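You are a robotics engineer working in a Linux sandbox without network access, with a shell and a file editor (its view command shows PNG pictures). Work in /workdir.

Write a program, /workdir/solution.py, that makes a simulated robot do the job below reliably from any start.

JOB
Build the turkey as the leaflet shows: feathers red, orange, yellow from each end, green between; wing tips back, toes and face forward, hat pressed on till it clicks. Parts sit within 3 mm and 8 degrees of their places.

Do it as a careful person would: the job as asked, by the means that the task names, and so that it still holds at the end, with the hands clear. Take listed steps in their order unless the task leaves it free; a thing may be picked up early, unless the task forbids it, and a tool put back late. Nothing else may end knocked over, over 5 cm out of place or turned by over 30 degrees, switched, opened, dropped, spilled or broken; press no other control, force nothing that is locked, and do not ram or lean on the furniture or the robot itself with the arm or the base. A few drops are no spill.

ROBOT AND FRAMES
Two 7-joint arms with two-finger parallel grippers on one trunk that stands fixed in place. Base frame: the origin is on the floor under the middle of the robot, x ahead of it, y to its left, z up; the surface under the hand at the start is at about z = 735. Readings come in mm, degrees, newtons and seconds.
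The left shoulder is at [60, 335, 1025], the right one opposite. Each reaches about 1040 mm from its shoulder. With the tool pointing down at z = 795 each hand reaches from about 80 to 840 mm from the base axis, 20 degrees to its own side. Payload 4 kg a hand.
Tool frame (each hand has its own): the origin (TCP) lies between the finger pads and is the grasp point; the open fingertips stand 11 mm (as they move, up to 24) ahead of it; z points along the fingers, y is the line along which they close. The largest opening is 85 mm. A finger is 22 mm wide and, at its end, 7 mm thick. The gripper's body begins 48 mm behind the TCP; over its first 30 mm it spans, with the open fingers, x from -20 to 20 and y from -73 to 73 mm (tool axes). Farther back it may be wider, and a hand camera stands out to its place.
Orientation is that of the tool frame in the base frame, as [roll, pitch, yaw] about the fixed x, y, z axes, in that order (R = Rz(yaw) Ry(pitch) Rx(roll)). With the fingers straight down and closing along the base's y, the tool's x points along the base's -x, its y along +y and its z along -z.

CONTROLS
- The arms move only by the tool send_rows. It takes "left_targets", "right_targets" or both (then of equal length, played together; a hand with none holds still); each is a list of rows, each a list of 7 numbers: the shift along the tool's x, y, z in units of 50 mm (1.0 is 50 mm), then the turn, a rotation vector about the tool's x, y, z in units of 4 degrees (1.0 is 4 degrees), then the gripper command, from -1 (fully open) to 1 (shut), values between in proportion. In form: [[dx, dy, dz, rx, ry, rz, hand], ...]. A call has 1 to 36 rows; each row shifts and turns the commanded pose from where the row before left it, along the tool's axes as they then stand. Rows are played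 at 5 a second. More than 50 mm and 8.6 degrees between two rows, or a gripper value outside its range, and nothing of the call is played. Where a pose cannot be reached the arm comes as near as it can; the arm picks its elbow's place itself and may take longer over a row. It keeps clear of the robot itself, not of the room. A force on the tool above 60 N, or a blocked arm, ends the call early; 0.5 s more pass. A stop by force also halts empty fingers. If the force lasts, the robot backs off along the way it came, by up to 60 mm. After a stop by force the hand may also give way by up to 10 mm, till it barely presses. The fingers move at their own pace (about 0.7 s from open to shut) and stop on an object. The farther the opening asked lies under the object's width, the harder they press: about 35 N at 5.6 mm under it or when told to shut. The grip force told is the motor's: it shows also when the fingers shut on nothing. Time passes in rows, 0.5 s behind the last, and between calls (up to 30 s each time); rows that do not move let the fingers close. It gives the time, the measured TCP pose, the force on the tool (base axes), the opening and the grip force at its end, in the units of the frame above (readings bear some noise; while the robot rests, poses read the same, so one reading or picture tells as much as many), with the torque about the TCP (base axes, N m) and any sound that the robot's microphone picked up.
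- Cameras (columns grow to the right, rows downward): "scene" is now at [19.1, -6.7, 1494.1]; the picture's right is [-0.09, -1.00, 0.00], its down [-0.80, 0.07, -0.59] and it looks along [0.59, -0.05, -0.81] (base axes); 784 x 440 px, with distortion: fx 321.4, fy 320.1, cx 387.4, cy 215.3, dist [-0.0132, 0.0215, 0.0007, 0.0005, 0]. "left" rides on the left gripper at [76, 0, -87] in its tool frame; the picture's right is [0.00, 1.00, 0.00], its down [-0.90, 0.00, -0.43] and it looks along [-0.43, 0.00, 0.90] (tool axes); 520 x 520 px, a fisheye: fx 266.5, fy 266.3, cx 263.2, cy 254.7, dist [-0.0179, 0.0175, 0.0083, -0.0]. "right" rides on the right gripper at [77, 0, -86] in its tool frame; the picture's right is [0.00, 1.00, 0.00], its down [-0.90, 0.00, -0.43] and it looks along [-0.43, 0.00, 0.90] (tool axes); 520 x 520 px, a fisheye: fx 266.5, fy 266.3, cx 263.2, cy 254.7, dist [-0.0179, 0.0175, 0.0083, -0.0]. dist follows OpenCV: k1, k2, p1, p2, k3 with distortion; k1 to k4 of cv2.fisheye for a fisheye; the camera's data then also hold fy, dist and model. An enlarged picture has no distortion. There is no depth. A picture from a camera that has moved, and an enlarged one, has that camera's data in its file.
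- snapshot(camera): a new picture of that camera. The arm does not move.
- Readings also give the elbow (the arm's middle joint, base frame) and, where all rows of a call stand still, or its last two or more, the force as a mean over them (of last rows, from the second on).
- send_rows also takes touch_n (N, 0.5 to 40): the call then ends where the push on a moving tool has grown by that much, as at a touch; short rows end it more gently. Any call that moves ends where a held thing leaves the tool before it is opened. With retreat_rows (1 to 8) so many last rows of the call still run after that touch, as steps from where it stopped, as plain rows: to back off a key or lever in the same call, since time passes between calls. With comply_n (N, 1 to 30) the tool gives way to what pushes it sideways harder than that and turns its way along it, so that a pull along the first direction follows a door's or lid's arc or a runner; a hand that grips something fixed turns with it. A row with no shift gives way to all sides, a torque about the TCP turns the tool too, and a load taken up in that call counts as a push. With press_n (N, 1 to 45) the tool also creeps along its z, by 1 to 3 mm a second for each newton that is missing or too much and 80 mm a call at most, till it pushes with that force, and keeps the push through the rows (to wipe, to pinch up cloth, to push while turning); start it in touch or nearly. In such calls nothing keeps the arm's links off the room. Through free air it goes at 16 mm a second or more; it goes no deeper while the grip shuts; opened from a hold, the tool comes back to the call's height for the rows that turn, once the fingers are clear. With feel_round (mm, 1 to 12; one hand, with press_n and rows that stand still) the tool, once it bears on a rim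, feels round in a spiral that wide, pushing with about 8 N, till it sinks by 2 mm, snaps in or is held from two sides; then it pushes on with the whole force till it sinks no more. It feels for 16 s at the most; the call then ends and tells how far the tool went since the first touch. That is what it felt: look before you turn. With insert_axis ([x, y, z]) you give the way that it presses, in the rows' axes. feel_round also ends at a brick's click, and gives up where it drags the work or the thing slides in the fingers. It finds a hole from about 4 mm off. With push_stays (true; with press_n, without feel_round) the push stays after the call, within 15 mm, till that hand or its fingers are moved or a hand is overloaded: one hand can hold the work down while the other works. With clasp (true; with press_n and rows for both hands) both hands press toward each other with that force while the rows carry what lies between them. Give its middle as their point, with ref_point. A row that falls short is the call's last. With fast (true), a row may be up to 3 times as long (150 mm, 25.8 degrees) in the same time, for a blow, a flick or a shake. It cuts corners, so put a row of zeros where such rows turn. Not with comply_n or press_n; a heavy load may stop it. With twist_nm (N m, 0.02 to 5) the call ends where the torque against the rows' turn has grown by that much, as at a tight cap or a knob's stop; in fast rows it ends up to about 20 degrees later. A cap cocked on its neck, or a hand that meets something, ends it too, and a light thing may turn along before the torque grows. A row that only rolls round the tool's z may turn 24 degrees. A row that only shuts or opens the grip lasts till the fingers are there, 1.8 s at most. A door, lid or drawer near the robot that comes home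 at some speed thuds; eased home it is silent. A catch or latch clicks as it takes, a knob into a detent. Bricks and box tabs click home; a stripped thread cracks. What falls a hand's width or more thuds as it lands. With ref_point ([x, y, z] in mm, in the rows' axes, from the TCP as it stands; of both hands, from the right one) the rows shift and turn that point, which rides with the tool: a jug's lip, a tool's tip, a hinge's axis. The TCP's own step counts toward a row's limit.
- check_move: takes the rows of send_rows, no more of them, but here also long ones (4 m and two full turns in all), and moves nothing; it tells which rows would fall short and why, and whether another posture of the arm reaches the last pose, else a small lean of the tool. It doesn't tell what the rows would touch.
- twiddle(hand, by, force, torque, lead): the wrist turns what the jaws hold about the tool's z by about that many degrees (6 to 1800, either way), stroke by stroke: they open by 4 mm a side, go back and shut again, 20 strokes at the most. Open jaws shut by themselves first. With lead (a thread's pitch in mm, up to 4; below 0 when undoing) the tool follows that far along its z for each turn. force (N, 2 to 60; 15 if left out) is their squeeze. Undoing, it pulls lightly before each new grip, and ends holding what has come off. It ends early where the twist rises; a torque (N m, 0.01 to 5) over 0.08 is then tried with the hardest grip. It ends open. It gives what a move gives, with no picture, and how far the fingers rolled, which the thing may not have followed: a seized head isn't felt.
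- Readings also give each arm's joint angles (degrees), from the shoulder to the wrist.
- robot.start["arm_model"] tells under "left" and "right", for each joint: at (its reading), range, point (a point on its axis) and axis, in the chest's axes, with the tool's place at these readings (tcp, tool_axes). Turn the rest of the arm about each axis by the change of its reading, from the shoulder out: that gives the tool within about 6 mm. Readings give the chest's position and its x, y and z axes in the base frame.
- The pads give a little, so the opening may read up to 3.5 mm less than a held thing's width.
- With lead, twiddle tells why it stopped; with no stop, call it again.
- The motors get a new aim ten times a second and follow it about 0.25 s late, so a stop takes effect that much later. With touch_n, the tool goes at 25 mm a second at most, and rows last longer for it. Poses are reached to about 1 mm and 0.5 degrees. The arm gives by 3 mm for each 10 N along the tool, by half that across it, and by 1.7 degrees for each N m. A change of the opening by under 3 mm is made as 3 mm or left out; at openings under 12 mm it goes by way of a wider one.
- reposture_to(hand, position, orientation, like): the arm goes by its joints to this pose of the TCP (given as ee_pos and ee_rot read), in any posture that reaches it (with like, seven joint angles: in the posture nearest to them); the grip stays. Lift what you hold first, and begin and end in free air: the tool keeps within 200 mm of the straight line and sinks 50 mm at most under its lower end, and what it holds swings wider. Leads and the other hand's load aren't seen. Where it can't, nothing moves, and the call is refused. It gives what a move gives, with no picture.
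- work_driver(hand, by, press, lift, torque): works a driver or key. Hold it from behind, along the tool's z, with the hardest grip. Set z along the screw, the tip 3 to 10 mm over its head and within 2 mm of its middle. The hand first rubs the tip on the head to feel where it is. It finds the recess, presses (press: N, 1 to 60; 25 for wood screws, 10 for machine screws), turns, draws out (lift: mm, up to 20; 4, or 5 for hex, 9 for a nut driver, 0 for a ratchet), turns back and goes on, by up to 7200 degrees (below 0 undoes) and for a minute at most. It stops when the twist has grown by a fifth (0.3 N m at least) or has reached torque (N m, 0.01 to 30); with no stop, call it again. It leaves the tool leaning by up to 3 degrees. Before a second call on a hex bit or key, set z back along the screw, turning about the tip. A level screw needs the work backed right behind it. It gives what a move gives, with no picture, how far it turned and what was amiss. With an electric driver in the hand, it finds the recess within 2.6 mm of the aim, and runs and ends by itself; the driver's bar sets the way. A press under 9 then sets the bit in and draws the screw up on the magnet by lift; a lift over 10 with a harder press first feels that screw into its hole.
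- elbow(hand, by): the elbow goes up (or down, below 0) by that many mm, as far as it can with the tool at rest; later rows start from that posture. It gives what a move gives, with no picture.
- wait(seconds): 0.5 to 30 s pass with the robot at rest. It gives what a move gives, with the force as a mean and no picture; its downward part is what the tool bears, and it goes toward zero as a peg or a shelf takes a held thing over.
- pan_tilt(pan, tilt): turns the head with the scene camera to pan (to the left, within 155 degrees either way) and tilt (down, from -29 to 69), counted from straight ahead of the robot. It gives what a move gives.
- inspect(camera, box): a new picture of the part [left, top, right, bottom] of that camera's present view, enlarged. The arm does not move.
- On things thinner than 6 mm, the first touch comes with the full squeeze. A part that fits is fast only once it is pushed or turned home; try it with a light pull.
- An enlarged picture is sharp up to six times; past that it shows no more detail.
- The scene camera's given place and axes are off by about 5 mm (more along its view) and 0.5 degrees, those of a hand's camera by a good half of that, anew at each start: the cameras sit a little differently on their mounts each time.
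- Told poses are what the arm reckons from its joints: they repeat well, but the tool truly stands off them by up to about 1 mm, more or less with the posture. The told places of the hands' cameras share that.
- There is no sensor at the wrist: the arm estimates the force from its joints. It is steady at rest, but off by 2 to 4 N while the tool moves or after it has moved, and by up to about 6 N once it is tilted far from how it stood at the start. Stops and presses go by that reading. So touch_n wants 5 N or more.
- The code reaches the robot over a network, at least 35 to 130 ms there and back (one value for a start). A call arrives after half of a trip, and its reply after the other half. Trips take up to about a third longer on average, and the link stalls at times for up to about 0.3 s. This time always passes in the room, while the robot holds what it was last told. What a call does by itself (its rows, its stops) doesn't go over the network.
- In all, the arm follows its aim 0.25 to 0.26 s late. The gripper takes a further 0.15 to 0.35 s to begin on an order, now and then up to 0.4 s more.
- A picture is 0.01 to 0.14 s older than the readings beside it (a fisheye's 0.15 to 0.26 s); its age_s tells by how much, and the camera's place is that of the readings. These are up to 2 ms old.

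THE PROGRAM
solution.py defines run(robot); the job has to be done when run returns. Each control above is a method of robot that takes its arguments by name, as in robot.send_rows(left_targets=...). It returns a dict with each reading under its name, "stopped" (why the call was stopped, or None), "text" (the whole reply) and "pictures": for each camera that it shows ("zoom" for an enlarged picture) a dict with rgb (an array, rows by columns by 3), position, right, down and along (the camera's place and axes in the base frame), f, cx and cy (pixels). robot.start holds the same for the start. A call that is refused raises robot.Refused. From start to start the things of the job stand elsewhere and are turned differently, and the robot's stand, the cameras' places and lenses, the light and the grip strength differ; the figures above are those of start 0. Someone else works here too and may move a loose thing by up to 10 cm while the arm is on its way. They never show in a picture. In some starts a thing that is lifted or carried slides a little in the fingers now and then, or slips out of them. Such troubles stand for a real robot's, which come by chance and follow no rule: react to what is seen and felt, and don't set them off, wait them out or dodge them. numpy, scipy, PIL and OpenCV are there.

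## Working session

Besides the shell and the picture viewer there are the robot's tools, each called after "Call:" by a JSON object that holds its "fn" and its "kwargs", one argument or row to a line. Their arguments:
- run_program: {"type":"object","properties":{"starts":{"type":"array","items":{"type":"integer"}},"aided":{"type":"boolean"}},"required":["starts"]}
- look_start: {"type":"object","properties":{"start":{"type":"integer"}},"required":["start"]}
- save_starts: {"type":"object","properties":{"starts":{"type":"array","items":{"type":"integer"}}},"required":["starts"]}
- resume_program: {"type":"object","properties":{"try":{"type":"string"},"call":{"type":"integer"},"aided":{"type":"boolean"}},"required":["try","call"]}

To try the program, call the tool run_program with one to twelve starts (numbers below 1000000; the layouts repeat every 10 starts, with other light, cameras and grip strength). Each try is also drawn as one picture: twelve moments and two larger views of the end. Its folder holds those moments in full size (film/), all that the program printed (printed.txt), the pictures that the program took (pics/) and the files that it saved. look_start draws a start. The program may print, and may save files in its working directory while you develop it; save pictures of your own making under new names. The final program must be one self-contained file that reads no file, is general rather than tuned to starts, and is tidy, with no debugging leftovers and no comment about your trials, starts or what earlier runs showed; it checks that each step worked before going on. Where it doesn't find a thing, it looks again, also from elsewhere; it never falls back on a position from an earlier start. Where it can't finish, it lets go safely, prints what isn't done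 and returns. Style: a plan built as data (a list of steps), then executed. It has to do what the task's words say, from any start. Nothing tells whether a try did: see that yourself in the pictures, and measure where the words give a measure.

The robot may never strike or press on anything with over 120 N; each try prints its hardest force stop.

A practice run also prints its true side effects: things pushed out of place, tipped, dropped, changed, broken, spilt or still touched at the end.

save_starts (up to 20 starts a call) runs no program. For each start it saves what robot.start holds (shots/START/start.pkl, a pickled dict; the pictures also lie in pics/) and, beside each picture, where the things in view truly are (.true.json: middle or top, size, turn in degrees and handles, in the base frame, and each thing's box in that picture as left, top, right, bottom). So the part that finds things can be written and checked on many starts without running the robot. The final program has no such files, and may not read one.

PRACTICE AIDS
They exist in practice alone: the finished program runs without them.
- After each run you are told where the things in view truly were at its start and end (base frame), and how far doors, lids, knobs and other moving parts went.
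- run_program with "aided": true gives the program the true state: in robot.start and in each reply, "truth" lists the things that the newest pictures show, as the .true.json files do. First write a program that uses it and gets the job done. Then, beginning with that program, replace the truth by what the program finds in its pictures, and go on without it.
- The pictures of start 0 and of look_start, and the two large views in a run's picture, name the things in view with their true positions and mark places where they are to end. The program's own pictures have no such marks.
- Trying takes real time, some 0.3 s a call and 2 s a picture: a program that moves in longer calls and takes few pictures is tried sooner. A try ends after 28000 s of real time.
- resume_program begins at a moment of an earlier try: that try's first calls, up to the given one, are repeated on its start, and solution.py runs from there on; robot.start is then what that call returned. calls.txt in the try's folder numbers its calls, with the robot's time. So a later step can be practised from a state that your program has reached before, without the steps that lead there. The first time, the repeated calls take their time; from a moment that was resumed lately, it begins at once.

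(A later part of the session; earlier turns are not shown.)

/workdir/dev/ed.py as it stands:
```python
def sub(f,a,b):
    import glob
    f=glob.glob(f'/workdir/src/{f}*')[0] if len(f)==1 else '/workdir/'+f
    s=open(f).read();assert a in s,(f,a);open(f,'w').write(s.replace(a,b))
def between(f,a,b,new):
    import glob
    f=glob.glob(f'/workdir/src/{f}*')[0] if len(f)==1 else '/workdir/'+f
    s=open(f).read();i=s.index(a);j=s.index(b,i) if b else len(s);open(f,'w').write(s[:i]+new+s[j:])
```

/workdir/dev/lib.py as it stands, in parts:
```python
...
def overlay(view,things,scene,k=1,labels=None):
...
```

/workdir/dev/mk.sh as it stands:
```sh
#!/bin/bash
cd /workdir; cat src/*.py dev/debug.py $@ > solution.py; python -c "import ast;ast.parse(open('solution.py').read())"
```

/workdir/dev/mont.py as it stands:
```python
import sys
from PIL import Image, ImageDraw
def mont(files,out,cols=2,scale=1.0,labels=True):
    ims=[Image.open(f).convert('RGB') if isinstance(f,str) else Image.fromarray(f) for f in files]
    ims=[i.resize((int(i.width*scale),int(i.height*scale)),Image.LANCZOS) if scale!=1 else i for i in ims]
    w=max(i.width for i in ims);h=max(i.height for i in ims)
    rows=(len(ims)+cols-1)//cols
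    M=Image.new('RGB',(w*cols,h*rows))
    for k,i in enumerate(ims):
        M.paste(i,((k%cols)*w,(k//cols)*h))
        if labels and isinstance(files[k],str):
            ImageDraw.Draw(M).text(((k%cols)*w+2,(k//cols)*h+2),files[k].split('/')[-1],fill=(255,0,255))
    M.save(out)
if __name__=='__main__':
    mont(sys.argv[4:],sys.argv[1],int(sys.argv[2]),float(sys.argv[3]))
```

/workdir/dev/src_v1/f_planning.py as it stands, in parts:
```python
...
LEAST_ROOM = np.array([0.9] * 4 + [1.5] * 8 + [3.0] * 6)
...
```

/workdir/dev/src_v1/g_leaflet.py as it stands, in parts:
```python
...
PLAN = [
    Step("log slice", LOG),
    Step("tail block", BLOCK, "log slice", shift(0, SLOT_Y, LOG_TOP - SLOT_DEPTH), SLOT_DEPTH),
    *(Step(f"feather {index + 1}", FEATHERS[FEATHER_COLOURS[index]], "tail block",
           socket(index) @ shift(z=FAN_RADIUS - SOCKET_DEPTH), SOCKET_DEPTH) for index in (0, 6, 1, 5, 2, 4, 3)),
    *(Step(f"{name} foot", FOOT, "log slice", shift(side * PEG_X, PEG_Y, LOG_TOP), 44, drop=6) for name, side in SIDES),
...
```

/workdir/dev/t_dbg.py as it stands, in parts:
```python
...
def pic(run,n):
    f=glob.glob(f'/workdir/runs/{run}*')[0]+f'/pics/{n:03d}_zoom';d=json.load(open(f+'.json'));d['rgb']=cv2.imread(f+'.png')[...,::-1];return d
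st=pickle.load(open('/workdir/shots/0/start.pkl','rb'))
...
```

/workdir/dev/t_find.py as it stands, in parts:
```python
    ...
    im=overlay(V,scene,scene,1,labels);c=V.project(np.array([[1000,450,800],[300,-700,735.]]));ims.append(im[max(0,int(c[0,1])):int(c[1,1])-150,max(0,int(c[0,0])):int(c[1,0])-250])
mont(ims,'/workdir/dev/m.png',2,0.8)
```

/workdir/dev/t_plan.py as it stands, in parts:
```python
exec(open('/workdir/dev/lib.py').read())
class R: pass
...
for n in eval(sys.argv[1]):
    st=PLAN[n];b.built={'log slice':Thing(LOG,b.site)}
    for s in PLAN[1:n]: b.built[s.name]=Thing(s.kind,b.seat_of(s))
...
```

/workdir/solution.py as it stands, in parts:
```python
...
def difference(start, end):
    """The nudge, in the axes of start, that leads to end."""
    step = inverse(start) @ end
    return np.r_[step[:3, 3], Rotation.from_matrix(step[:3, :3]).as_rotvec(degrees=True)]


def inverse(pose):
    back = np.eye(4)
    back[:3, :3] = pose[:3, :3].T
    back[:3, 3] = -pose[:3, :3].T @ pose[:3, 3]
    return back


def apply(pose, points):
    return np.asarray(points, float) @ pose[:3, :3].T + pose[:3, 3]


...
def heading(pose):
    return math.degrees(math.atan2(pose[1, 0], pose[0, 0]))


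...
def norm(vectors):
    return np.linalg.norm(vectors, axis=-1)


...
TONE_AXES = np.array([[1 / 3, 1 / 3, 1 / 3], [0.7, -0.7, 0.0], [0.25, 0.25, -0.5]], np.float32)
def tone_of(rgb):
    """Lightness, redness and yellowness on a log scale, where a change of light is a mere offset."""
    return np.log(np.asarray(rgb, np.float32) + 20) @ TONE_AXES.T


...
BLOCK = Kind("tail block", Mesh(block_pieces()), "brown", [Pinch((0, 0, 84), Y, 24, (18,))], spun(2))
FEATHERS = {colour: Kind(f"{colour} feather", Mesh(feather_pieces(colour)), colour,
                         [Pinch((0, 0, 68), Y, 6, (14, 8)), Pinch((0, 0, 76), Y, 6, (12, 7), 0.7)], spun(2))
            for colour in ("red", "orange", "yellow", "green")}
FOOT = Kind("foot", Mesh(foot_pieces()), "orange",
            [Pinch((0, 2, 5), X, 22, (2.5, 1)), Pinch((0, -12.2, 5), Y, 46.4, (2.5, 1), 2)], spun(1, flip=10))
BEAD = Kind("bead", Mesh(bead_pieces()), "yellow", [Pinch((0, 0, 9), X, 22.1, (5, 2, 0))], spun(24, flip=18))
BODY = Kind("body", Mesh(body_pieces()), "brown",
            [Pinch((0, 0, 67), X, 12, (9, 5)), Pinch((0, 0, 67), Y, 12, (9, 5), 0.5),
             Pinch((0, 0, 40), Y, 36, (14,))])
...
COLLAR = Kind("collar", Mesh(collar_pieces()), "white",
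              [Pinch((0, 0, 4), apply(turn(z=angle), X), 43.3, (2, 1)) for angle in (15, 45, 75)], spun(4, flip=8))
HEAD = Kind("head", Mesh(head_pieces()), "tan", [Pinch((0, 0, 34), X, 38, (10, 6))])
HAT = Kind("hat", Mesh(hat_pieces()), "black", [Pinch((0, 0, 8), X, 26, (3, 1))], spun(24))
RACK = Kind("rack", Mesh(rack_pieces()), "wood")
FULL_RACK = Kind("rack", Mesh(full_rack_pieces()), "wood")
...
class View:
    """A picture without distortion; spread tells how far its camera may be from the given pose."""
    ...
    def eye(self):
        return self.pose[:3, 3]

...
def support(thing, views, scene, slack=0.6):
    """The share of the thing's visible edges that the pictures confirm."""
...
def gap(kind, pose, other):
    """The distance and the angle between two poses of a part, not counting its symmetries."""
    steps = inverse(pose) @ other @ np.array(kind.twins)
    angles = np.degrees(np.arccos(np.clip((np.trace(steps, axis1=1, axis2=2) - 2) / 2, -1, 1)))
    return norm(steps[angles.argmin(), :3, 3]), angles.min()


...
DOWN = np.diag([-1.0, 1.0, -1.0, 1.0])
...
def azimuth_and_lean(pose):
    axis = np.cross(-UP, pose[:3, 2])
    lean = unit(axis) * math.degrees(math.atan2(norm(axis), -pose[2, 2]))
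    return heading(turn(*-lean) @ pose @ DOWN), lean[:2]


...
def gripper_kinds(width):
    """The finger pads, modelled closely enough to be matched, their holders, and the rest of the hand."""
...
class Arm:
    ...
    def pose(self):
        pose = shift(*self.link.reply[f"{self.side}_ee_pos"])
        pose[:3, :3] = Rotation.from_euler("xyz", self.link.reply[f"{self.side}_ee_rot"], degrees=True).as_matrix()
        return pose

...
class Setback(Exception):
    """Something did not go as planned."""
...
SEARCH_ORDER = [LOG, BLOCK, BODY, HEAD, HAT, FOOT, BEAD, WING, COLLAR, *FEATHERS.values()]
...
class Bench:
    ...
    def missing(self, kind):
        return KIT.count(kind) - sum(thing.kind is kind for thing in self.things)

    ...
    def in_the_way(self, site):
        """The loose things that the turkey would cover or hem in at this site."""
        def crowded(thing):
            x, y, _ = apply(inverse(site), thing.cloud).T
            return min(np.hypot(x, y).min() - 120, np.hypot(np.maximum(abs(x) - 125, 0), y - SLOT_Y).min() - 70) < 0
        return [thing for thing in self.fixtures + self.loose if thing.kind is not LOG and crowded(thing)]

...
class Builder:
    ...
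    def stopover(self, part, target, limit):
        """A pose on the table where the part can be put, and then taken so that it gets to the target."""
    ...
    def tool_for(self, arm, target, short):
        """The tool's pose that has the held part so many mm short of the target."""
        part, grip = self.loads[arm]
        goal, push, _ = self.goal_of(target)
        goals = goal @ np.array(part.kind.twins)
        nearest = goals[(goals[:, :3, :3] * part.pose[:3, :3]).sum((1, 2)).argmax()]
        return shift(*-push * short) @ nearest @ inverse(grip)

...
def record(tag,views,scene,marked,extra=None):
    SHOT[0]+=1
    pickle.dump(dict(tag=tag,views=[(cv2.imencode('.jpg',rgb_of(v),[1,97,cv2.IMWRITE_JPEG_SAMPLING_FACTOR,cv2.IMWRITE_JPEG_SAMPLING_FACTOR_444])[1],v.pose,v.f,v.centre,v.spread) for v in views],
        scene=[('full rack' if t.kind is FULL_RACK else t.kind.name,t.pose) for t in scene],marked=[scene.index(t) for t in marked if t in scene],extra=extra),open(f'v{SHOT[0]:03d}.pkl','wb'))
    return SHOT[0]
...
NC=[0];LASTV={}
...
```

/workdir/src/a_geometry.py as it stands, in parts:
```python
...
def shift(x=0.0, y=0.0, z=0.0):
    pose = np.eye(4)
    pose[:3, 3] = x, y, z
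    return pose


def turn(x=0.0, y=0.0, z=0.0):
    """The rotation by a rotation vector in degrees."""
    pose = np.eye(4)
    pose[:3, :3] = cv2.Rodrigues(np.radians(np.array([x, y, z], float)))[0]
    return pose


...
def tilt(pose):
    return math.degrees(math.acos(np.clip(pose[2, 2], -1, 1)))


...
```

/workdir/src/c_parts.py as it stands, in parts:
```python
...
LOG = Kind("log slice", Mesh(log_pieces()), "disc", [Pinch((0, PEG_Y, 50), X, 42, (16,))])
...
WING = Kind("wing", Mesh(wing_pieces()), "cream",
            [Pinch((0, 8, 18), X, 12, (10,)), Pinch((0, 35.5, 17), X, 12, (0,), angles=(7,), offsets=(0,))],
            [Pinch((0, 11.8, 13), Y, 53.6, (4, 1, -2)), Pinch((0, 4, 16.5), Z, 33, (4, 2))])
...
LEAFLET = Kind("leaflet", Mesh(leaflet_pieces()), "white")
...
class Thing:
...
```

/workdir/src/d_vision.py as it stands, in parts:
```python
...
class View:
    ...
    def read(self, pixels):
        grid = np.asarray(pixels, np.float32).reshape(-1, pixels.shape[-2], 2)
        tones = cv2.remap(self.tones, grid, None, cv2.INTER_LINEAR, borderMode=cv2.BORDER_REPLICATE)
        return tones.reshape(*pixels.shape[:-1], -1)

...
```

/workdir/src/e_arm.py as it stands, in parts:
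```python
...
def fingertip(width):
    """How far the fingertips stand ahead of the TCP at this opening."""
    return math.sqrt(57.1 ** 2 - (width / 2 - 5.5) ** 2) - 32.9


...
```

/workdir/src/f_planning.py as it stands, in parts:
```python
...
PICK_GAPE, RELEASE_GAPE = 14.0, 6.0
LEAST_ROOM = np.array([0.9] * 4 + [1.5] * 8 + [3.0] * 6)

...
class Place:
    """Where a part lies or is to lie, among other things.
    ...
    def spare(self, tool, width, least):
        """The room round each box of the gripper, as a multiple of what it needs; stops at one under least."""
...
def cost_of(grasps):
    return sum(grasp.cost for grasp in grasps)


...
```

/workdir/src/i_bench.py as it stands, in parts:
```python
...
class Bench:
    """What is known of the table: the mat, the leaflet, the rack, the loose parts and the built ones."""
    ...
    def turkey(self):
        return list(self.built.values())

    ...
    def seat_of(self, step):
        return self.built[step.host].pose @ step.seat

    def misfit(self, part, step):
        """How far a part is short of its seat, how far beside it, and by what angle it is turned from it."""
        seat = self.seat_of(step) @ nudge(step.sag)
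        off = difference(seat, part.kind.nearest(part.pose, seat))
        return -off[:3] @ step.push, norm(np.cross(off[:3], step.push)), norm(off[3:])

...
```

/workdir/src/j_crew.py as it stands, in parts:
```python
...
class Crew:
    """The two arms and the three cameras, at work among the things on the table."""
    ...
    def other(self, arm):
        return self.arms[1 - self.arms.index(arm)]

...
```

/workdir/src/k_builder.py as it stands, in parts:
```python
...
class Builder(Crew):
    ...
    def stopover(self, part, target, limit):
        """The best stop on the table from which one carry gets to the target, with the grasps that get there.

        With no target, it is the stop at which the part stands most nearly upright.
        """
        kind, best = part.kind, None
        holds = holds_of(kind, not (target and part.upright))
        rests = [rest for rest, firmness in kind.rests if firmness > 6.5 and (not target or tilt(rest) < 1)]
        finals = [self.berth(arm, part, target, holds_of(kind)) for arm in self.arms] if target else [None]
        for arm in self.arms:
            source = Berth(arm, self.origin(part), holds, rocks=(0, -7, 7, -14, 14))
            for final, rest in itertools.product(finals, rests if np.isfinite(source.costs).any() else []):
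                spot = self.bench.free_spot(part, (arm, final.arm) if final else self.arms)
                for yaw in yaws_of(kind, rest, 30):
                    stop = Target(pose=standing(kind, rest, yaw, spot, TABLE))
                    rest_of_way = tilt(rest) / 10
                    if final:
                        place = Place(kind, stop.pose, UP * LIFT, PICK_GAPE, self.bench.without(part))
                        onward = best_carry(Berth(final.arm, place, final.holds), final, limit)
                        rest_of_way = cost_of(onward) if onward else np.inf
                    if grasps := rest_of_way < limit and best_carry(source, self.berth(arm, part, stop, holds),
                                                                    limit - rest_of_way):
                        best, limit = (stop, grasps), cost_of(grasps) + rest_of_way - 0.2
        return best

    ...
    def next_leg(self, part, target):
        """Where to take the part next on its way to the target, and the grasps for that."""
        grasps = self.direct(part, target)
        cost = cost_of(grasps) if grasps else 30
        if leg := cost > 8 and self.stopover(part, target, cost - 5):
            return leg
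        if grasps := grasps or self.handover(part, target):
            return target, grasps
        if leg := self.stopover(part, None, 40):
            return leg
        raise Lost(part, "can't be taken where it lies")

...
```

```bash
cd /workdir && cat > dev/t_wing.py <<'E'
exec(open('/workdir/dev/lib.py').read())
b=Bench.__new__(Bench);b.leaflet=Thing(LEAFLET,shift(950,50,735)@turn(z=-90));b.rack=[];b.loose=[]
b.site=shift(430,-20,735)@turn(z=-108)
n=[s.name for s in PLAN].index('left wing');st=PLAN[n];b.built={'log slice':Thing(LOG,b.site)}
for s in PLAN[1:n]: b.built[s.name]=Thing(s.kind,b.seat_of(s))
seat=b.seat_of(st);push=seat[:3,:3]@st.push
pl=Place(WING,seat,-push*29,6,b.things)
for y in (33,34,35.5):
 for ang in (5,7,9,11,14):
  for z in (17,):
    jaws=shift(0,y,z);jaws[:3,:3]=np.c_[np.cross(X,-Z),X,-Z]
    for flip in (0,180):
        tool=seat@jaws@turn(y=ang)@turn(z=flip)@shift(0,0,-fingertip(12))
        if tool[:3,0]@b.site[:3,1]>0: continue
        print(y,ang,z,flip,np.round(pl.spare(tool,12,-1)*LEAST_ROOM,1))
E
python dev/t_wing.py
```

```text
33 5 17 180 [ 1.8  3.   4.6 10.   8.5 16.   8.7 16.   6.  12.6 11.1 16.  14.4  4.1 16.  16.   2.  16. ]
33 7 17 180 [ 0.9  3.   3.6 10.   8.9 16.   7.  16.   5.2 14.3  9.2 16.  16.   6.4 16.  16.   2.5 16. ]
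33 9 17 180 [ 0.   3.   2.6 10.   7.6 16.   5.2 16.   5.  15.9  7.3 16.  16.  10.1 16.  16.   3.6 16. ]
33 11 17 180 [ 0.   3.   1.6 10.   6.5 16.   3.4 16.   5.  16.   5.6 16.  16.  14.2 16.  16.   5.  16. ]
33 14 17 180 [ 0.   3.   0.  10.   5.5 16.   0.6 16.   5.  16.   3.7 16.  16.  16.  16.  16.   6.7 16. ]
34 5 17 180 [ 2.8  3.   5.6 10.   7.5 16.   8.5 16.   6.5 11.6 11.8 16.  13.4  4.  16.  16.   1.9 16. ]
34 7 17 180 [ 1.9  3.   4.6 10.   8.9 16.   8.  16.   5.6 13.3  9.9 16.  15.9  5.8 16.  16.   2.4 16. ]
34 9 17 180 [ 0.9  3.   3.6 10.   8.3 16.   6.2 16.   5.  14.9  8.  16.  16.   9.3 16.  16.   3.4 16. ]
34 11 17 180 [ 0.   3.   2.6 10.   7.  16.   4.4 16.   5.  16.   6.1 16.  16.  13.3 16.  16.   4.8 16. ]
34 14 17 180 [ 0.   3.   1.  10.   5.7 16.   1.6 16.   5.  16.   3.7 16.  16.  16.  16.  16.   6.5 16. ]
35.5 5 17 180 [ 3.   3.   7.1  9.1  6.1 14.9  7.1 15.2  7.6 10.1 12.9 15.6 11.9  3.9 16.  16.   1.7 16. ]
35.5 7 17 180 [ 3.   3.   6.1  9.3  7.5 16.   8.6 16.   6.4 11.8 11.  16.  14.4  5.3 16.  16.   2.3 16. ]
35.5 9 17 180 [ 2.4  3.   5.1  9.6  8.4 16.   7.7 16.   5.4 13.4  9.  16.  16.   8.2 16.  16.   3.2 16. ]
35.5 11 17 180 [ 1.5  3.   4.   9.9  7.7 16.   5.8 16.   5.  15.1  7.1 16.  16.  12.  16.  16.   4.6 16. ]
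35.5 14 17 180 [ 0.   3.   2.4 10.   6.3 16.   3.1 16.   5.  16.   4.2 16.  16.  16.  16.  16.   6.3 16. ]
```

```bash
cd /workdir && PYTHONPATH=dev python - <<'E'
from ed import *
sub('f','[0.9] * 4 + [1.5] * 8 + [3.0] * 6','[0.9] * 4 + [1.5] * 8 + [3.0] * 4 + [1.2, 3.0]')
sub('c','angles=(7,)','angles=(8,)')
E
timeout 550 python dev/t_plan.py "[14,15]" 1
```

```text
right wing [-0. -0. -1.] ['r1/w12', 'r1/w12'] 1s
right wing [1. 0. 0.] ['r6/w54>t0 r1/w12', 'l10/w54>t0 r1/w12'] 2s
right wing [-1.  0.  0.] ['l7/w54>t0 l1/w12', 'r7/w54>t0 r1/w12'] 1s
right wing [0.  0.2 1. ] ['l7/w54>t90 r2/w33>t90 r2/w33>t90 r2/w33>t90 r2/w33>t90 LOOP', 'l7/w54>t90 l6/w54>t0 l1/w12'] 10s
right wing [-0. -1. -0.] ['r3/w12>t55 l4/w12', 'l4/w12>t0 l1/w12'] 2s
right wing [-0.  -0.8 -0.6] ['r4/w12', 'l2/w12>t0 l1/w12'] 1s
left wing [-0. -0. -1.] ['r1/w12', 'l1/w12'] 0s
left wing [1. 0. 0.] ['rl6/w33', 'l2/w33>t90 l7/w54>t0 l1/w12'] 4s
left wing [-1.  0.  0.] ['l7/w54>t0 l1/w12', 'l7/w54>t0 l1/w12'] 1s
left wing [0.  0.2 1. ] ['l7/w54>t90 l8/w54>t0 l1/w12', 'r0/w12>t167 r0/w12>t167 r0/w12>t167 r0/w12>t167 r0/w12>t167 LOOP'] 11s
left wing [-0. -1. -0.] ['r5/w12>t0 r1/w12', 'l5/w12>t0 l1/w12'] 1s
left wing [-0.  -0.8 -0.6] ['r4/w12', 'l3/w12>t0 l1/w12'] 1s
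```

```bash
cd /workdir && PYTHONPATH=dev python - <<'E'
from ed import *
sub('k','''                    rest_of_way = tilt(rest) / 10
                    if final:''','''                    rest_of_way = tilt(rest) / 6 if gap(kind, part.pose, stop.pose)[1] > 55 else np.inf
                    if final:''')
sub('k','self.stopover(part, None, 40)','self.stopover(part, None, 50)')
E
cat > dev/debug.py <<'E'


# ---- development only
import pickle, time, traceback
LOGF=open('log.txt','w');SHOT=[0];T0=time.time();NC=[0];LASTV={};BLD=[None]
np.set_printoptions(suppress=True,precision=1,linewidth=200)
def say(*a): print(*a,file=LOGF,flush=True)
def rgb_of(view): return np.clip(np.exp(view.tones@np.linalg.inv(TONE_AXES).T)-20,0,255).astype(np.uint8)
def record(tag,views,scene,marked,extra=None):
    SHOT[0]+=1
    def nm(t):
        if t.kind.name in('pads','holders','hand'): return (t.kind.name,float(abs(t.kind.mesh.vertices[:,1]).min()*2 if t.kind.name=='pads' else 0))
        return 'full rack' if t.kind is FULL_RACK else t.kind.name
    pickle.dump(dict(tag=tag,views=[(cv2.imencode('.jpg',rgb_of(v),[1,97,cv2.IMWRITE_JPEG_SAMPLING_FACTOR,cv2.IMWRITE_JPEG_SAMPLING_FACTOR_444])[1],v.pose,v.f,v.centre,v.spread) for v in views],
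        scene=[(nm(t),t.pose) for t in scene],marked=[scene.index(t) for t in marked if t in scene],extra=extra),open(f'v{SHOT[0]:03d}.pkl','wb'))
    return SHOT[0]
def wrap_method(cls,name,before=None,after=None,failed=None):
    old=getattr(cls,name)
    def new(self,*a,**k):
        t=time.process_time()
        c=before(self,*a,**k) if before else None
        try: r=old(self,*a,**k)
        except Setback as e:
            if failed: failed(self,e,c,*a,**k)
            raise
        if after: after(self,r,c,*a,**k)
        return r
    setattr(cls,name,new)
def after_call(self,r,c,control,**k):
    NC[0]+=1
    snd=[l for l in r.get('text','').split('\n') if any(w in l.lower() for w in('sound','click','thud','heard'))]
    if r.get('stopped') or snd: say(f'    call {NC[0]} {control} stopped={str(r.get("stopped"))[:110]}',snd[:2] or '')
wrap_method(Link,'call',after=after_call)
wrap_method(Camera,'enlarge',after=lambda s,r,c,*a:LASTV.__setitem__(s.name,r))
wrap_method(Camera,'calibrate',after=lambda s,r,c:say('calib',s.name,r,difference(np.eye(4),s.fix)))
def sh(p): return f'({p[0,3]:.0f},{p[1,3]:.0f},{p[2,3]:.0f} h{heading(p):.0f}'+(f' t{tilt(p):.0f})' if tilt(p)>1 else ')')
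def tl(p):
    az,ln=azimuth_and_lean(p);return f'({p[0,3]:.0f},{p[1,3]:.0f},{p[2,3]:.0f} az{az:.0f} ln{norm(ln):.0f})'
def now(): return f'call {NC[0]} t={BLD[0].link.reply["time_s"]:.0f} real={time.time()-T0:.0f}'
wrap_method(Crew,'__init__',after=lambda s,r,c,*a:BLD.__setitem__(0,s))
wrap_method(Bench,'search',after=lambda s,r,c,v:say('search v',record('search',[v],s.things,s.things),'missing',[k.name for k in SEARCH_ORDER if s.missing(k)]))
wrap_method(Bench,'review',before=lambda s,v:{t:t.pose for t in s.things},after=lambda s,r,c,v:say('review v',record('review',[v],s.things,s.things),[(t.kind.name,sh(t.pose)) for t in s.things if t not in c or norm(difference(c[t],t.pose))>2][:8]))
wrap_method(Bench,'guesses',after=lambda s,r,c,k,v,h:say(' guesses v',record('guesses',[v],s.things+h+r,r),k.name,[sh(t.pose) for t in r],now()))
wrap_method(Bench,'choose_site',after=lambda s,r,c:say('site',sh(s.site),[t.kind.name for t in s.in_the_way(s.site)]))
LASTR=[None]
_recognise=recognise
def recognise(kind,views,*a,**k):
    r=_recognise(kind,views,*a,**k);LASTR[0]=(r,views)
    RATED.append(r);del RATED[:-40]
    return r
RATED=[]
def after_examine(s,r,c,g):
    views=LASTR[0][1];best=max(RATED[-2:],key=lambda m:m[0])
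    say(' examine v',record('examine',views,s.bench.things+[best[1]],[best[1]]),g.kind.name,sh(g.pose),'->',r and sh(r.pose),f'{best[0]:.2f}',now())
wrap_method(Crew,'examine',after=after_examine)
wrap_method(Builder,'do',before=lambda s,st:say(f'== {st.name} {now()}'))
def after_locate(s,r,c,arm,part):
    sc=s.bench.things+arm.gripper;v=LASTV[arm.side]
    say(f'  locate v{record("locate",[v],sc,[part],dict(prior=c))} {part.kind.name} {sh(part.pose)} moved {part.middle-apply(c,part.kind.mesh.middle)} {gap(part.kind,c,part.pose)[1]:.0f}deg s={support(part,[v],sc):.2f} r={RATED[0][0] if RATED else 0:.2f}',r or '')
wrap_method(Crew,'locate',before=lambda s,arm,part:(RATED.clear(),part.pose.copy())[1],after=after_locate,failed=after_locate)
def before_measure(s,part,*a): return {t:t.pose.copy() for t in s.bench.things}
def after_measure(s,r,c,part,views,sc,frame,spread,widest,at):
    B=s.bench
    n=record('measure',views,sc,[part]+B.turkey,dict(prior=[c.get(t,t.pose) for t in sc],frame=frame,spread=spread,widest=widest,built={k:sc.index(t) for k,t in B.built.items()}))
    o=f'  measure v{n} part {difference(frame,part.pose@inverse(c[part])@frame)} s='+'/'.join(f'{support(part,[v],sc):.2f}' for v in views)
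    if at:
        L=B.turkey[0];o+=f' log {difference(c[L],L.pose)[[0,1,2,5]]} s='+'/'.join(f'{support(L,[v],sc):.2f}' for v in views)
    say(o)
wrap_method(Crew,'measure',before=before_measure,after=after_measure)
def after_leg(s,r,c,part,target):
    leg,g=r;say(f' leg {part.kind.name} {sh(part.pose)} -> {leg.step.name if leg.step else sh(leg.pose)} {"".join(x.arm.side[0] for x in g[::2])} c={cost_of(g):.1f} w={g[0].width} {tl(g[0].tool)} {tl(g[-1].tool)} cpu={time.process_time()-c:.0f} call {NC[0]}')
wrap_method(Builder,'next_leg',before=lambda *a:time.process_time(),after=after_leg)
wrap_method(Builder,'take',after=lambda s,r,c,p,g,tool:say(f'  take off={difference(tool,g.arm.pose)} w={g.arm.width} F={g.arm.force}'))
wrap_method(Builder,'push',after=lambda s,r,c,arm,t,st:say(f'  push short={r:.1f} F={arm.force} w={arm.width} off={difference(s.tool_for(arm,t,0),arm.pose)}'))
wrap_method(Builder,'check',after=lambda s,r,c,arm,p,st:say('  misfit',np.array(s.bench.misfit(p,st))))
wrap_method(Builder,'tap',after=lambda s,r,c,*a:say('  TAP',r.side))
wrap_method(Builder,'put_down',before=lambda s,arm:say('  PUT DOWN',arm.side,now()))
wrap_method(Builder,'recover',before=lambda s:say('RECOVER',now()))
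wrap_method(Crew,'second_eye',after=lambda s,r,c,arm,*a:say('  second eye',tl(s.other(arm).pose)))
_fit_turkey=Crew.fit_turkey;LASTVIEWS=[None]
wrap_method(Crew,'fit_turkey',before=lambda s,v,sc:LASTVIEWS.__setitem__(0,v))
def after_inspect(s,r,c):
    B=s.bench;v=LASTVIEWS[0]
    say('inspect v',record('inspect',v,B.things,B.turkey),[(st.name,bool(p)) for st,p in r.items()],now())
    say('   ',' '.join(f'{st.name[:2]+st.name[-4:]}:{support(B.built[st.name],v,B.things):.2f}/{math.hypot(*B.misfit(B.built[st.name],st)[:2]):.1f}' for st in PLAN[1:] if st.name in B.built))
wrap_method(Crew,'inspect',after=after_inspect)
_si=Setback.__init__
def _init(self,*a):
    _si(self,*a);say('SETBACK',*a,now() if BLD[0] else '',[f'{f.name}' for f in traceback.extract_stack()[-12:-1] if f.name not in('new','__init__')])
Setback.__init__=_init
_run=run
def run(robot):
    try: _run(robot)
    except Exception as e:
        say('EXC',repr(e),[f'{f.name}:{f.lineno}' for f in traceback.extract_tb(e.__traceback__) if f.name!='new']);print('EXC',repr(e)[:200])
    say('end',now())
E
cat > dev/see.py <<'E'
# python dev/see.py RUNDIR "n,n,.." [cols] [scale] [raw] -> dev/m.png
exec(open('/workdir/dev/lib.py').read())
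KINDS={k.name:k for k in [LOG,BLOCK,FOOT,BEAD,BODY,WING,COLLAR,HEAD,HAT,RACK,LEAFLET,*FEATHERS.values()]};KINDS['full rack']=FULL_RACK
def load(run,n):
    d=pickle.load(open(glob.glob(f'/workdir/runs/{run}*')[0]+f'/v{n:03d}.pkl','rb'))
    views=[View(tone_of(cv2.imdecode(j,1)),p,f,c,s) for j,p,f,c,s in d['views']]
    scene=[];w=85
    for k,p in d['scene']:
        if isinstance(k,tuple):
            if k[0]=='pads': w=round(k[1]*2)/2
            scene.append(Thing(gripper_kinds(w)[('pads','holders','hand').index(k[0])],p))
        else: scene.append(Thing(KINDS[k],p))
    return views,scene,[scene[i] for i in d['marked']],d['extra']
if __name__=='__main__' and sys.argv[0].endswith('see.py'):
    ims=[]
    for n in eval('['+sys.argv[2]+']'):
        views,scene,marked,_=load(sys.argv[1],n)
        for v in views:
            im=overlay(v,marked if len(sys.argv)<6 else [],scene)
            if im.shape[1]==784: im=im[:,132:652]
            im=im.copy();cv2.putText(im,str(n),(4,16),0,0.6,(255,0,0),2);ims.append(im)
    mont(ims,'/workdir/dev/m.png',int(sys.argv[3]) if len(sys.argv)>3 else 3,float(sys.argv[4]) if len(sys.argv)>4 else 1)
E
dev/mk.sh && python -m pyflakes solution.py 2>/dev/null | head; python -c "exec(open('solution.py').read())"; rm -f log.txt
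```

```text
(no output)
```

Call:
{"fn": "run_program", "kwargs": {
  "starts": [2,4]
}}

```text
start 2: the program ran to its end; ended at 1163 s after 475 calls; force stops 0; side effects: none; picture: runs/016_start2/film.png
truly, at the start (base frame, mm): log slice middle [668.0, 42.0, 768.0], turned 82.0 degrees; tail block middle [745.0, 223.0, 789.0], turned -74.0 degrees; tail feather middle [573.0, 281.0, 788.0], turned -97.0 degrees; tail feather middle [626.0, 253.0, 788.0], turned -97.0 degrees; tail feather middle [568.0, 237.0, 788.0], turned -97.0 degrees; tail feather middle [621.0, 209.0, 788.0], turned -97.0 degrees; tail feather middle [637.0, 340.0, 788.0], turned -97.0 degrees; tail feather middle [578.0, 325.0, 788.0], turned -97.0 degrees; tail feather middle [631.0, 296.0, 788.0], turned -97.0 degrees; turkey foot middle [471.0, -155.0, 740.0], turned -178.0 degrees; leg bead middle [536.0, -147.0, 744.0], turned 1.0 degrees; turkey wing middle [794.0, -288.0, 751.0], turned -21.0 degrees; turkey foot middle [679.0, -256.0, 740.0], turned 62.0 degrees; leg bead middle [917.0, -130.0, 744.0], turned 69.0 degrees; turkey wing middle [692.0, -339.0, 751.0], turned 44.0 degrees; turkey body middle [613.0, -146.0, 774.0], turned -110.0 degrees
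truly, at the end (base frame, mm): log slice middle [430.0, -49.0, 768.0], turned -112.0 degrees; tail block middle [472.0, -67.0, 799.0], turned -112.0 degrees; tail feather middle [502.0, 9.0, 831.0], turned 68.0 degrees; tail feather middle [449.0, -125.0, 859.0], turned -112.0 degrees; tail feather middle [459.0, -99.0, 878.0], turned 68.0 degrees; tail feather middle [472.0, -67.0, 885.0], turned 68.0 degrees; tail feather middle [485.0, -34.0, 878.0], turned -112.0 degrees; tail feather middle [495.0, -8.0, 859.0], turned -112.0 degrees; tail feather middle [441.0, -142.0, 831.0], turned 68.0 degrees; turkey foot middle [407.0, -22.0, 762.0], turned -112.0 degrees; leg bead middle [419.0, -27.0, 776.0], turned 88.0 degrees; turkey wing middle [411.0, -80.0, 812.0], turned -22.0 degrees; turkey foot middle [395.0, -53.0, 762.0], turned -112.0 degrees; turkey wing middle [437.0, -15.0, 812.0], turned -22.0 degrees; turkey body middle [413.0, -43.0, 824.0], turned -112.0 degrees; frilled collar middle [413.0, -44.0, 845.0], turned 158.0 degrees
Setback: the red feather has shifted too far in the fingers.
Setback: the head slipped out of the fingers.
Stopped: the head is nowhere to be seen.
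Not done: head, hat.

start 4: the program ran to its end; ended at 1868 s after 985 calls; force stops 0; side effects: none; picture: runs/016_start4/film.png
truly, at the start (base frame, mm): log slice middle [623.0, -74.0, 768.0], turned -109.0 degrees; tail block middle [732.0, 288.0, 789.0], turned -93.0 degrees; tail feather middle [450.0, 184.0, 788.0], turned -56.0 degrees; tail feather middle [509.0, 197.0, 788.0], turned -56.0 degrees; tail feather middle [475.0, 147.0, 788.0], turned -56.0 degrees; tail feather middle [534.0, 160.0, 788.0], turned -56.0 degrees; tail feather middle [461.0, 270.0, 788.0], turned -56.0 degrees; tail feather middle [426.0, 221.0, 788.0], turned -56.0 degrees; tail feather middle [485.0, 233.0, 788.0], turned -56.0 degrees; turkey foot middle [545.0, -226.0, 740.0], turned 101.0 degrees; leg bead middle [637.0, -419.0, 744.0], turned 132.0 degrees; turkey wing middle [444.0, -55.0, 751.0], turned 97.0 degrees; turkey foot middle [699.0, -357.0, 740.0], turned 163.0 degrees; leg bead middle [551.0, -352.0, 744.0], turned 153.0 degrees; turkey wing middle [632.0, -260.0, 751.0], turned -161.0 degrees; turkey body middle [467.0, -394.0, 774.0], turned 90.0 degrees
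truly, at the end (base frame, mm): log slice middle [299.0, -226.0, 768.0], turned 120.0 degrees; tail block middle [732.0, 288.0, 789.0], turned -93.0 degrees; tail feather middle [450.0, 184.0, 788.0], turned -56.0 degrees; tail feather middle [509.0, 197.0, 788.0], turned -56.0 degrees; tail feather middle [475.0, 147.0, 788.0], turned -56.0 degrees; tail feather middle [534.0, 160.0, 788.0], turned -56.0 degrees; tail feather middle [461.0, 270.0, 788.0], turned -56.0 degrees; tail feather middle [426.0, 221.0, 788.0], turned -56.0 degrees; tail feather middle [485.0, 233.0, 788.0], turned -56.0 degrees; turkey foot middle [545.0, -226.0, 740.0], turned 101.0 degrees; leg bead middle [637.0, -419.0, 744.0], turned 132.0 degrees; turkey wing middle [324.0, 52.0, 751.0], turned 97.0 degrees; turkey foot middle [699.0, -357.0, 740.0], turned 163.0 degrees; leg bead middle [551.0, -352.0, 744.0], turned 153.0 degrees; turkey wing middle [632.0, -260.0, 751.0], turned -161.0 degrees; turkey body middle [467.0, -394.0, 774.0], turned 90.0 degrees
Setback: the log slice is not where it was seen.
Setback: the log slice does not line up.
Setback: the log slice has shifted too far in the fingers.
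Setback: the log slice has shifted too far in the fingers.
Setback: the log slice does not line up.
Setback: the log slice does not line up.
Setback: the log slice has shifted too far in the fingers.
Setback: the log slice does not line up.
Setback: the log slice does not line up.
Setback: the log slice has shifted too far in the fingers.
Setback: the log slice does not line up.
Setback: the log slice does not line up.
Setback: the log slice does not line up.
Setback: the log slice has shifted too far in the fingers.
Setback: the log slice has shifted too far in the fingers.
Setback: the log slice does not line up.
Setback: the log slice does not line up.
Setback: the log slice does not line up.
Setback: the log slice does not line up.
Setback: the log slice has shifted too far in the fingers.
Setback: the log slice has shifted too far in the fingers.
Setback: the log slice does not line up.
Setback: the log slice does not line up.
Setback: the log slice does not line up.
Setback: the log slice has shifted too far in the fingers.
Setback: the log slice does not line up.
Setback: the log slice has shifted too far in the fingers.
Setback: the log slice does not line up.
Setback: the log slice has shifted too far in the fingers.
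Setback: the log slice does not line up.
Not done: log slice, tail block, feather 1, feather 7, feather 2, feather 6, feather 3, feather 5, feather 4, right foot, left foot, right bead, left bead, body, right wing, left wing, collar, head, hat.
```

```bash
cd /workdir; cut -c1-220 runs/016_start4/log.txt | head -60
```

```text
search v 1 missing []
calib left True [ 2.9  2.7  1.5 -0.1 -0.  -0.1]
calib right True [-0.  -0.5  1.9 -0.   0.  -0.2]
site (450,-110,735 h-119) ['wing']
== log slice call 13 t=28 real=32
 leg wing (451,-78,735 h7) -> (326,38,735 h7) r c=0.3 w=12 (450,-69,767 az-83 ln5) (325,47,767 az-83 ln5) cpu=0 call 13
  locate v2 wing (446,-68,735 h7) moved [-4.9 10.1  0. ] 0deg s=0.61 r=0.57 
  take off=[ 0.3 -0.   0.1  0.4  0.   0. ] w=11.9 F=[ 0.3 -0.9 -0.7]
  measure v3 part [-0.8  0.1 -0.1 -0.1 -2.1  0.5] s=0.61/0.17
  push short=0.4 F=[-1.3 -0.5  1.1] w=11.9 off=[-0.3  0.1 -0.4  0.   0.  -0.1]
 leg log slice (629,-85,735 h-109) -> (450,-110,735 h-119) r c=0.3 w=42 (612,-80,791 az161 ln0) (434,-101,791 az151 ln0) cpu=0 call 26
SETBACK the log slice is not where it was seen call 28 t=59 real=72 ['run', 'run', 'work', 'do', 'lay_log', 'bring', 'pick', 'locate']
  locate v4 log slice (629,-85,735 h-109) moved [0. 0. 0.] 0deg s=0.01 r=0.05 the log slice is not where it was seen
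RECOVER call 28 t=59 real=72
review v 5 []
== log slice call 36 t=68 real=81
 guesses v 6 log slice ['(535,-84,735 h-109)'] call 40 t=68 real=89
 examine v 7 log slice (535,-84,735 h-109) -> (530,-73,735 h-109) 0.65 call 44 t=86 real=103
 leg log slice (530,-73,735 h-109) -> (450,-110,735 h-119) l c=0.1 w=42 (513,-67,791 az161 ln0) (434,-101,791 az151 ln0) cpu=0 call 44
  locate v8 log slice (529,-73,735 h-109) moved [-1.3  0.3 -0. ] 0deg s=0.83 r=0.65 
  take off=[-0.7 -0.5 -0.3  0.2  0.1  0.2] w=42.2 F=[ 0.8 -0.6  0.3]
  measure v9 part [ 1.4  0.1  0.6  0.1 -8.6 -0.3] s=0.77/0.12
  measure v10 part [ 1.3 -0.1  0.5 -0.2 -8.1  0.3] s=0.79/0.70
  measure v11 part [ 0.6 -0.  -0.4  0.3 -6.5 -0.3] s=0.74/0.81
  measure v12 part [ 0.2  0.1  0.3 -0.  -5.7  0. ] s=0.77/0.80
  measure v13 part [ 0.3  0.1 -0.1  0.2 -4.3 -0. ] s=0.72/0.40
SETBACK the log slice does not line up call 67 t=124 real=152 ['_run_code', '<module>', 'run', 'run', 'work', 'do', 'lay_log', 'bring', 'insert', 'line_up']
RECOVER call 67 t=124 real=152
  PUT DOWN left call 67 t=124 real=152
review v 14 []
== log slice call 78 t=148 real=176
 leg log slice (299,-225,735 h120) -> (450,-110,735 h-119) l c=0.1 w=42 (315,-216,791 az30 ln0) (434,-101,791 az151 ln0) cpu=0 call 78
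  locate v15 log slice (300,-226,735 h120) moved [ 0.7 -0.8 -0.2] 0deg s=0.81 r=0.56 
  take off=[-0.4 -0.   0.  -0.1 -0.2  0.1] w=42.2 F=[-0.3  0.   1.5]
  measure v16 part [ 1.1  0.   0.6 -0.1 -8.3  0.1] s=0.76/0.09
  measure v17 part [ 1.1  0.   0.3  0.1 -7.6 -0.2] s=0.80/0.74
  measure v18 part [ 0.5  0.   0.1  0.1 -8.2  0. ] s=0.75/0.81
  measure v19 part [ 0.9  0.1  0.3 -0.  -5.9 -0.1] s=0.75/0.81
  measure v20 part [ 0.4  0.1 -0.2 -0.  -4.6  0. ] s=0.72/0.80
SETBACK the log slice has shifted too far in the fingers call 99 t=182 real=218 ['_run_code', '<module>', 'run', 'run', 'work', 'do', 'lay_log', 'bring', 'insert', 'line_up']
RECOVER call 99 t=182 real=218
  PUT DOWN left call 99 t=182 real=218
review v 21 []
== log slice call 110 t=208 real=246
 leg log slice (300,-225,735 h120) -> (450,-110,735 h-119) l c=0.1 w=42 (316,-216,791 az30 ln0) (434,-101,791 az151 ln0) cpu=0 call 110
  locate v22 log slice (300,-226,735 h120) moved [-0.2 -0.5 -0.1] 0deg s=0.82 r=0.54 
  take off=[ 0.2 -0.4  0.1  0.1 -0.3  0.1] w=42.2 F=[ 1.1 -0.7  1.6]
  measure v23 part [ 0.6  0.1  0.5 -0.1 -8.   0.1] s=0.75/0.18
  measure v24 part [ 0.6 -0.   0.   0.2 -8.7  0.1] s=0.77/0.60
  measure v25 part [ 1.  -0.   1.  -0.  -7.  -0.2] s=0.76/0.80
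  measure v26 part [ 0.9  0.1  0.2  0.  -6.2  0.1] s=0.75/0.81
  measure v27 part [ 0.4  0.  -0.  -0.1 -5.  -0. ] s=0.72/0.78
SETBACK the log slice has shifted too far in the fingers call 131 t=242 real=294 ['_run_code', '<module>', 'run', 'run', 'work', 'do', 'lay_log', 'bring', 'insert', 'line_up']
RECOVER call 131 t=242 real=294
  PUT DOWN left call 131 t=242 real=294
review v 28 []
== log slice call 142 t=269 real=325
 leg log slice (300,-225,736 h120) -> (450,-110,735 h-119) l c=0.1 w=42 (316,-216,792 az30 ln0) (434,-101,791 az151 ln0) cpu=0 call 142
  locate v29 log slice (300,-225,735 h120) moved [-0.8 -0.1 -0.7] 0deg s=0.82 r=0.54 
  take off=[ 0.2  0.2 -0.8  0.   0.2 -0.1] w=42.2 F=[ 1.1 -0.4  1. ]
```

```bash
cd /workdir && cut -c1-200 runs/016_start2/log.txt | grep -v "take off\|locate" | awk '/== feather 7/{s=1} /== right wing/{s=0} !s' | head -120
```

```text
search v 1 missing []
calib left True [-1.8  0.8 -0.6 -0.2 -0.1 -0.1]
calib right True [-1.8  0.5  2.4 -0.2 -0.1  0.1]
site (430,-50,735 h-112) ['foot', 'collar']
== log slice call 13 t=27 real=29
 leg foot (473,-164,735 h-178) -> (500,-287,735 h-178) r c=0.5 w=22.0 (473,-164,761 az-88 ln5) (500,-287,761 az-88 ln5) cpu=0 call 13
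  measure v3 part [ 0.2  0.   1.2 -0.  -1.   0.2] s=0.65/0.68
  push short=-0.2 F=[-0.4  0.1  1.6] w=22.1 off=[-0.3 -0.1  0.2  0.  -0.3 -0.3]
 leg collar (489,45,735 h82) -> (400,150,735 h82) r c=0.1 w=43.3 (489,45,759 az-83 ln0) (400,150,759 az-83 ln0) cpu=1 call 26
  measure v5 part [ 0.6 -0.1  0.3 -0.1 -0.1  0. ] s=0.67/0.58
  push short=-0.1 F=[ 1.  -1.7  1.6] w=41.5 off=[ 0.6  0.1  0.1  0.1 -0.  -0.1]
 leg log slice (671,46,735 h82) -> (430,-50,735 h-112) l c=0.6 w=42 (688,44,791 az172 ln6) (414,-44,791 az-22 ln5) cpu=0 call 39
  measure v7 part [ 0.6 -0.   0.3 -0.3 -0.2 -0.3] s=0.75/0.87
  push short=0.5 F=[-0.5 -1.7  0.7] w=42.2 off=[ 0.1 -0.5 -0.5 -0.2 -0.3 -0.2]
== tail block call 56 t=112 real=117
 leg tail block (752,229,735 h106) -> tail block l c=1.2 w=24 (751,230,825 az106 ln15) (474,-66,835 az68 ln15) cpu=0 call 56
  measure v10 part [ 0.9 -0.2 -0.5  0.4 -0.1  0.4] s=0.77/0.70 log [-0.1 -1.3  0.  -0.3] s=0.79/0.83
  push short=-0.2 F=[ 1.  -1.   2.2] w=24.1 off=[ 0.3 -0.8  0.3 -0.1  0.2  0.3]
  measure v11 part [0.2 0.8 0.  0.3 0.  0.1] s=0.76/0.77 log [-0.3  0.3 -0.   0.2] s=0.82/0.84
  misfit [-0.1  1.   0.5]
== feather 1 call 71 t=141 real=151
 leg red feather (575,286,740 h-97) -> feather 1 l c=2.3 w=6 (576,290,817 az-97 ln25) (512,30,849 az68 ln41) cpu=1 call 71
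  measure v13 part [ 3.8 -0.2 11.6  0.2  0.1  0.7] s=0.72/0.72 log [-0.4 -1.   0.5 -0.4] s=0.84/0.86
SETBACK the red feather has shifted too far in the fingers call 82 t=172 real=182 ['_run_code', '<module>', 'run', 'run', 'work', 'do', 'build_in', 'bring', 'insert', 'line_up']
RECOVER call 82 t=172 real=182
  PUT DOWN left call 82 t=172 real=182
review v 14 []
inspect v 15 [] call 100 t=218 real=226
    talock:0.79/0.8
== feather 1 call 100 t=218 real=226
 leg red feather (632,297,740 h-97) -> feather 1 r c=7.8 w=6 (631,289,833 az-97 ln45) (427,-178,858 az68 ln21) cpu=3 call 100
  measure v17 part [-0.7 -0.3  0.6  0.9  6.4 -0.6] s=0.43/0.74 log [-1.  -0.6  0.1 -0.2] s=0.85/0.82
  measure v18 part [-0.2 -0.2  0.1  0.4  0.2 -0.2] s=0.48/0.73 log [-0.1  0.4  0.1  0.1] s=0.81/0.83
  measure v19 part [ 0.  -0.1  0.3  0.  -0.6 -0.4] s=0.46/0.71 log [-0.8  0.2  0.   0.3] s=0.82/0.82
  push short=0.4 F=[ 0.8 -0.8  3.2] w=6.1 off=[ 0.8 -0.8  0.1 -0.4 -0.5 -0.9]
  measure v20 part [ 0.7  0.1 -0.4 -0.3 -3.1  0.4] s=0.46/0.73 log [-0.1 -0.2 -0.1  0. ] s=0.84/0.81
  misfit [0.2 1.  3.8]
== right wing call 320 t=702 real=839
 leg wing (682,-347,735 h-45) -> right wing r c=1.1 w=12 (705,-324,776 az45 ln8) (456,-23,837 az-22 ln8) cpu=0 call 320
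  second eye (479,146,884 az-20 ln45)
  measure v62 part [-0.6 -0.2  0.6  0.2 -0.   0.1] s=0.51/0.64/0.58 log [-0.2 -0.6  0.2  0.3] s=0.90/0.91/0.83
  measure v63 part [ 0.2 -0.1 -0.1 -0.1  0.  -0.2] s=0.53/0.43/0.63 log [ 0.2  0.  -0.2  0.1] s=0.93/0.90/0.81
  push short=0.1 F=[0.5 0.1 1.1] w=11.9 off=[ 0.3  0.1  0.4 -0.2  0.  -0. ]
  measure v64 part [ 0.1  0.1  0.4 -0.9  0.1 -0.2] s=0.71/0.66/0.63 log [ 0.2  0.  -0.1  0. ] s=0.94/0.89/0.82
  misfit [0.3 0.3 0.8]
== left wing call 344 t=761 real=921
 leg wing (782,-283,735 h-110) -> left wing r c=3.0 w=12 (812,-294,776 az-20 ln8) (429,-89,837 az-22 ln8) cpu=0 call 344
  second eye (401,47,884 az-180 ln45)
  measure v66 part [-0.6 -0.2  0.   0.1 -0.5  0.1] s=0.58/0.00/0.51 log [-0.9  0.3 -0.2  0.2] s=0.89/0.91/0.85
  measure v67 part [ 0.  -0.2  0.1  0.2 -0.   0.1] s=0.61/0.24/0.50 log [ 0.1  0.1  0.  -0.4] s=0.93/0.92/0.81
  push short=0.1 F=[ 0.4 -1.2  0.8] w=11.9 off=[-0.  -0.1  0.8  0.2  0.4 -0.1]
  measure v68 part [ 0.5  0.1  0.4 -0.3 -0.  -0.2] s=0.72/0.37/0.59 log [ 0.5  0.2 -0.1  0. ] s=0.93/0.92/0.83
  misfit [0.3 0.3 0.7]
== collar call 367 t=810 real=994
 leg collar (400,151,743 h82 t180) -> collar r c=0.2 w=43.3 (400,151,759 az-173 ln0) (413,-44,864 az-7 ln0) cpu=0 call 367
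  measure v70 part [ 0.7 -0.3 -0.5 -0.1 -0.2  0.4] s=0.68/0.47 log [-0.4 -0.3 -0.1 -0. ] s=0.93/0.89
  push short=0.4 F=[-0.7 -0.8  3.8] w=41.5 off=[-0.2 -0.5 -0.4  0.1 -0.1 -0.1]
  measure v71 part [-0.6 -0.1 -0.  -0.2 -0.1 -0.4] s=0.84/0.75 log [ 0.6  0.4 -0.  -0. ] s=0.93/0.90
  misfit [0.5 0.4 0.5]
== head call 384 t=854 real=1057
 leg head (955,-281,735 h143) -> (647,-270,735 h30) r c=11.6 w=38 (948,-286,778 az48 ln42) (643,-263,779 az-60 ln40) cpu=1 call 384
    call 391 send_rows stopped=stopped in row 6 (right hand): the held thing left the tool; the commanded pose is now the measured one 
SETBACK the head slipped out of the fingers call 392 t=880 real=1080 ['run', 'run', 'work', 'do', 'build_in', 'bring', 'pick', 'move', 'play']
RECOVER call 392 t=880 real=1080
review v 73 []
inspect v 74 [] call 407 t=920 real=1120
    talock:0.74/0.4 feer 1:0.71/0.3 feer 7:0.69/0.4 feer 2:0.68/0.3 feer 6:0.64/0.5 feer 3:0.70/0.4 feer 5:0.72/0.3 feer 4:0.81/0.3 rifoot:0.62/0.5 lefoot:0.60/0.5 ribead:0.36/0.2 lebead:0.29/0.5 bobo
== head call 407 t=920 real=1120
 guesses v 75 head ['(969,-281,735 h154)', '(890,93,747 h-79 t70)'] call 411 t=920 real=1126
 examine v 76 head (969,-281,735 h154) -> None 0.01 call 411 t=920 real=1126
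 examine v 77 head (890,93,747 h-79 t70) -> None 0.01 call 411 t=920 real=1126
 guesses v 78 head ['(967,-273,735 h153)'] call 413 t=932 real=1135
 guesses v 79 head [] call 415 t=939 real=1141
 guesses v 80 head [] call 417 t=942 real=1143
 guesses v 81 head ['(970,-274,735 h-26)', '(880,21,753 h-44 t84)'] call 419 t=946 real=1148
 examine v 82 head (880,21,753 h-44 t84) -> None 0.15 call 419 t=946 real=1148
 guesses v 83 head ['(513,-49,748 h59 t79)'] call 421 t=950 real=1155
 examine v 84 head (513,-49,748 h59 t79) -> None 0.30 call 425 t=961 real=1167
 guesses v 85 head ['(869,-43,753 h-157 t85)', '(846,100,771 h79 t119)', '(872,139,753 h-10 t85)'] call 428 t=974 real=1178
 guesses v 86 head [] call 431 t=987 real=1188
 guesses v 87 head ['(468,-38,748 h73 t79)', '(506,-38,753 h-62 t85)'] call 433 t=994 real=1201
 examine v 88 head (468,-38,748 h73 t79) -> None 0.31 call 433 t=994 real=1202
 examine v 89 head (506,-38,753 h-62 t85) -> None 0.31 call 433 t=994 real=1202
 guesses v 90 head ['(467,-15,793 h-60 t119)', '(423,-66,771 h164 t119)'] call 436 t=1012 real=1220
 examine v 91 head (467,-15,793 h-60 t119) -> None 0.18 call 442 t=1037 real=1245
 examine v 92 head (423,-66,771 h164 t119) -> None 0.18 call 442 t=1037 real=1245
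 guesses v 93 head [] call 445 t=1053 real=1259
 guesses v 94 head ['(472,-101,747 h126 t70)', '(434,-102,793 h-156 t119)'] call 448 t=1066 real=1272
 examine v 95 head (434,-102,793 h-156 t119) -> None 0.22 call 452 t=1077 real=1285
 guesses v 96 head [] call 454 t=1090 real=1294
 guesses v 97 head ['(408,-16,793 h-16 t119)'] call 456 t=1097 real=1305
 examine v 98 head (408,-16,793 h-16 t119) -> None 0.13 call 460 t=1111 real=1321
 guesses v 99 head [] call 463 t=1126 real=1333
 guesses v 100 head ['(389,-30,753 h61 t85)'] call 465 t=1130 real=1339
 guesses v 101 head [] call 467 t=1136 real=1345
 guesses v 102 head [] call 469 t=1144 real=1351
 guesses v 103 head [] call 471 t=1147 real=1358
 guesses v 104 head [] call 473 t=1154 real=1363
end call 475 t=1163 real=1369
```

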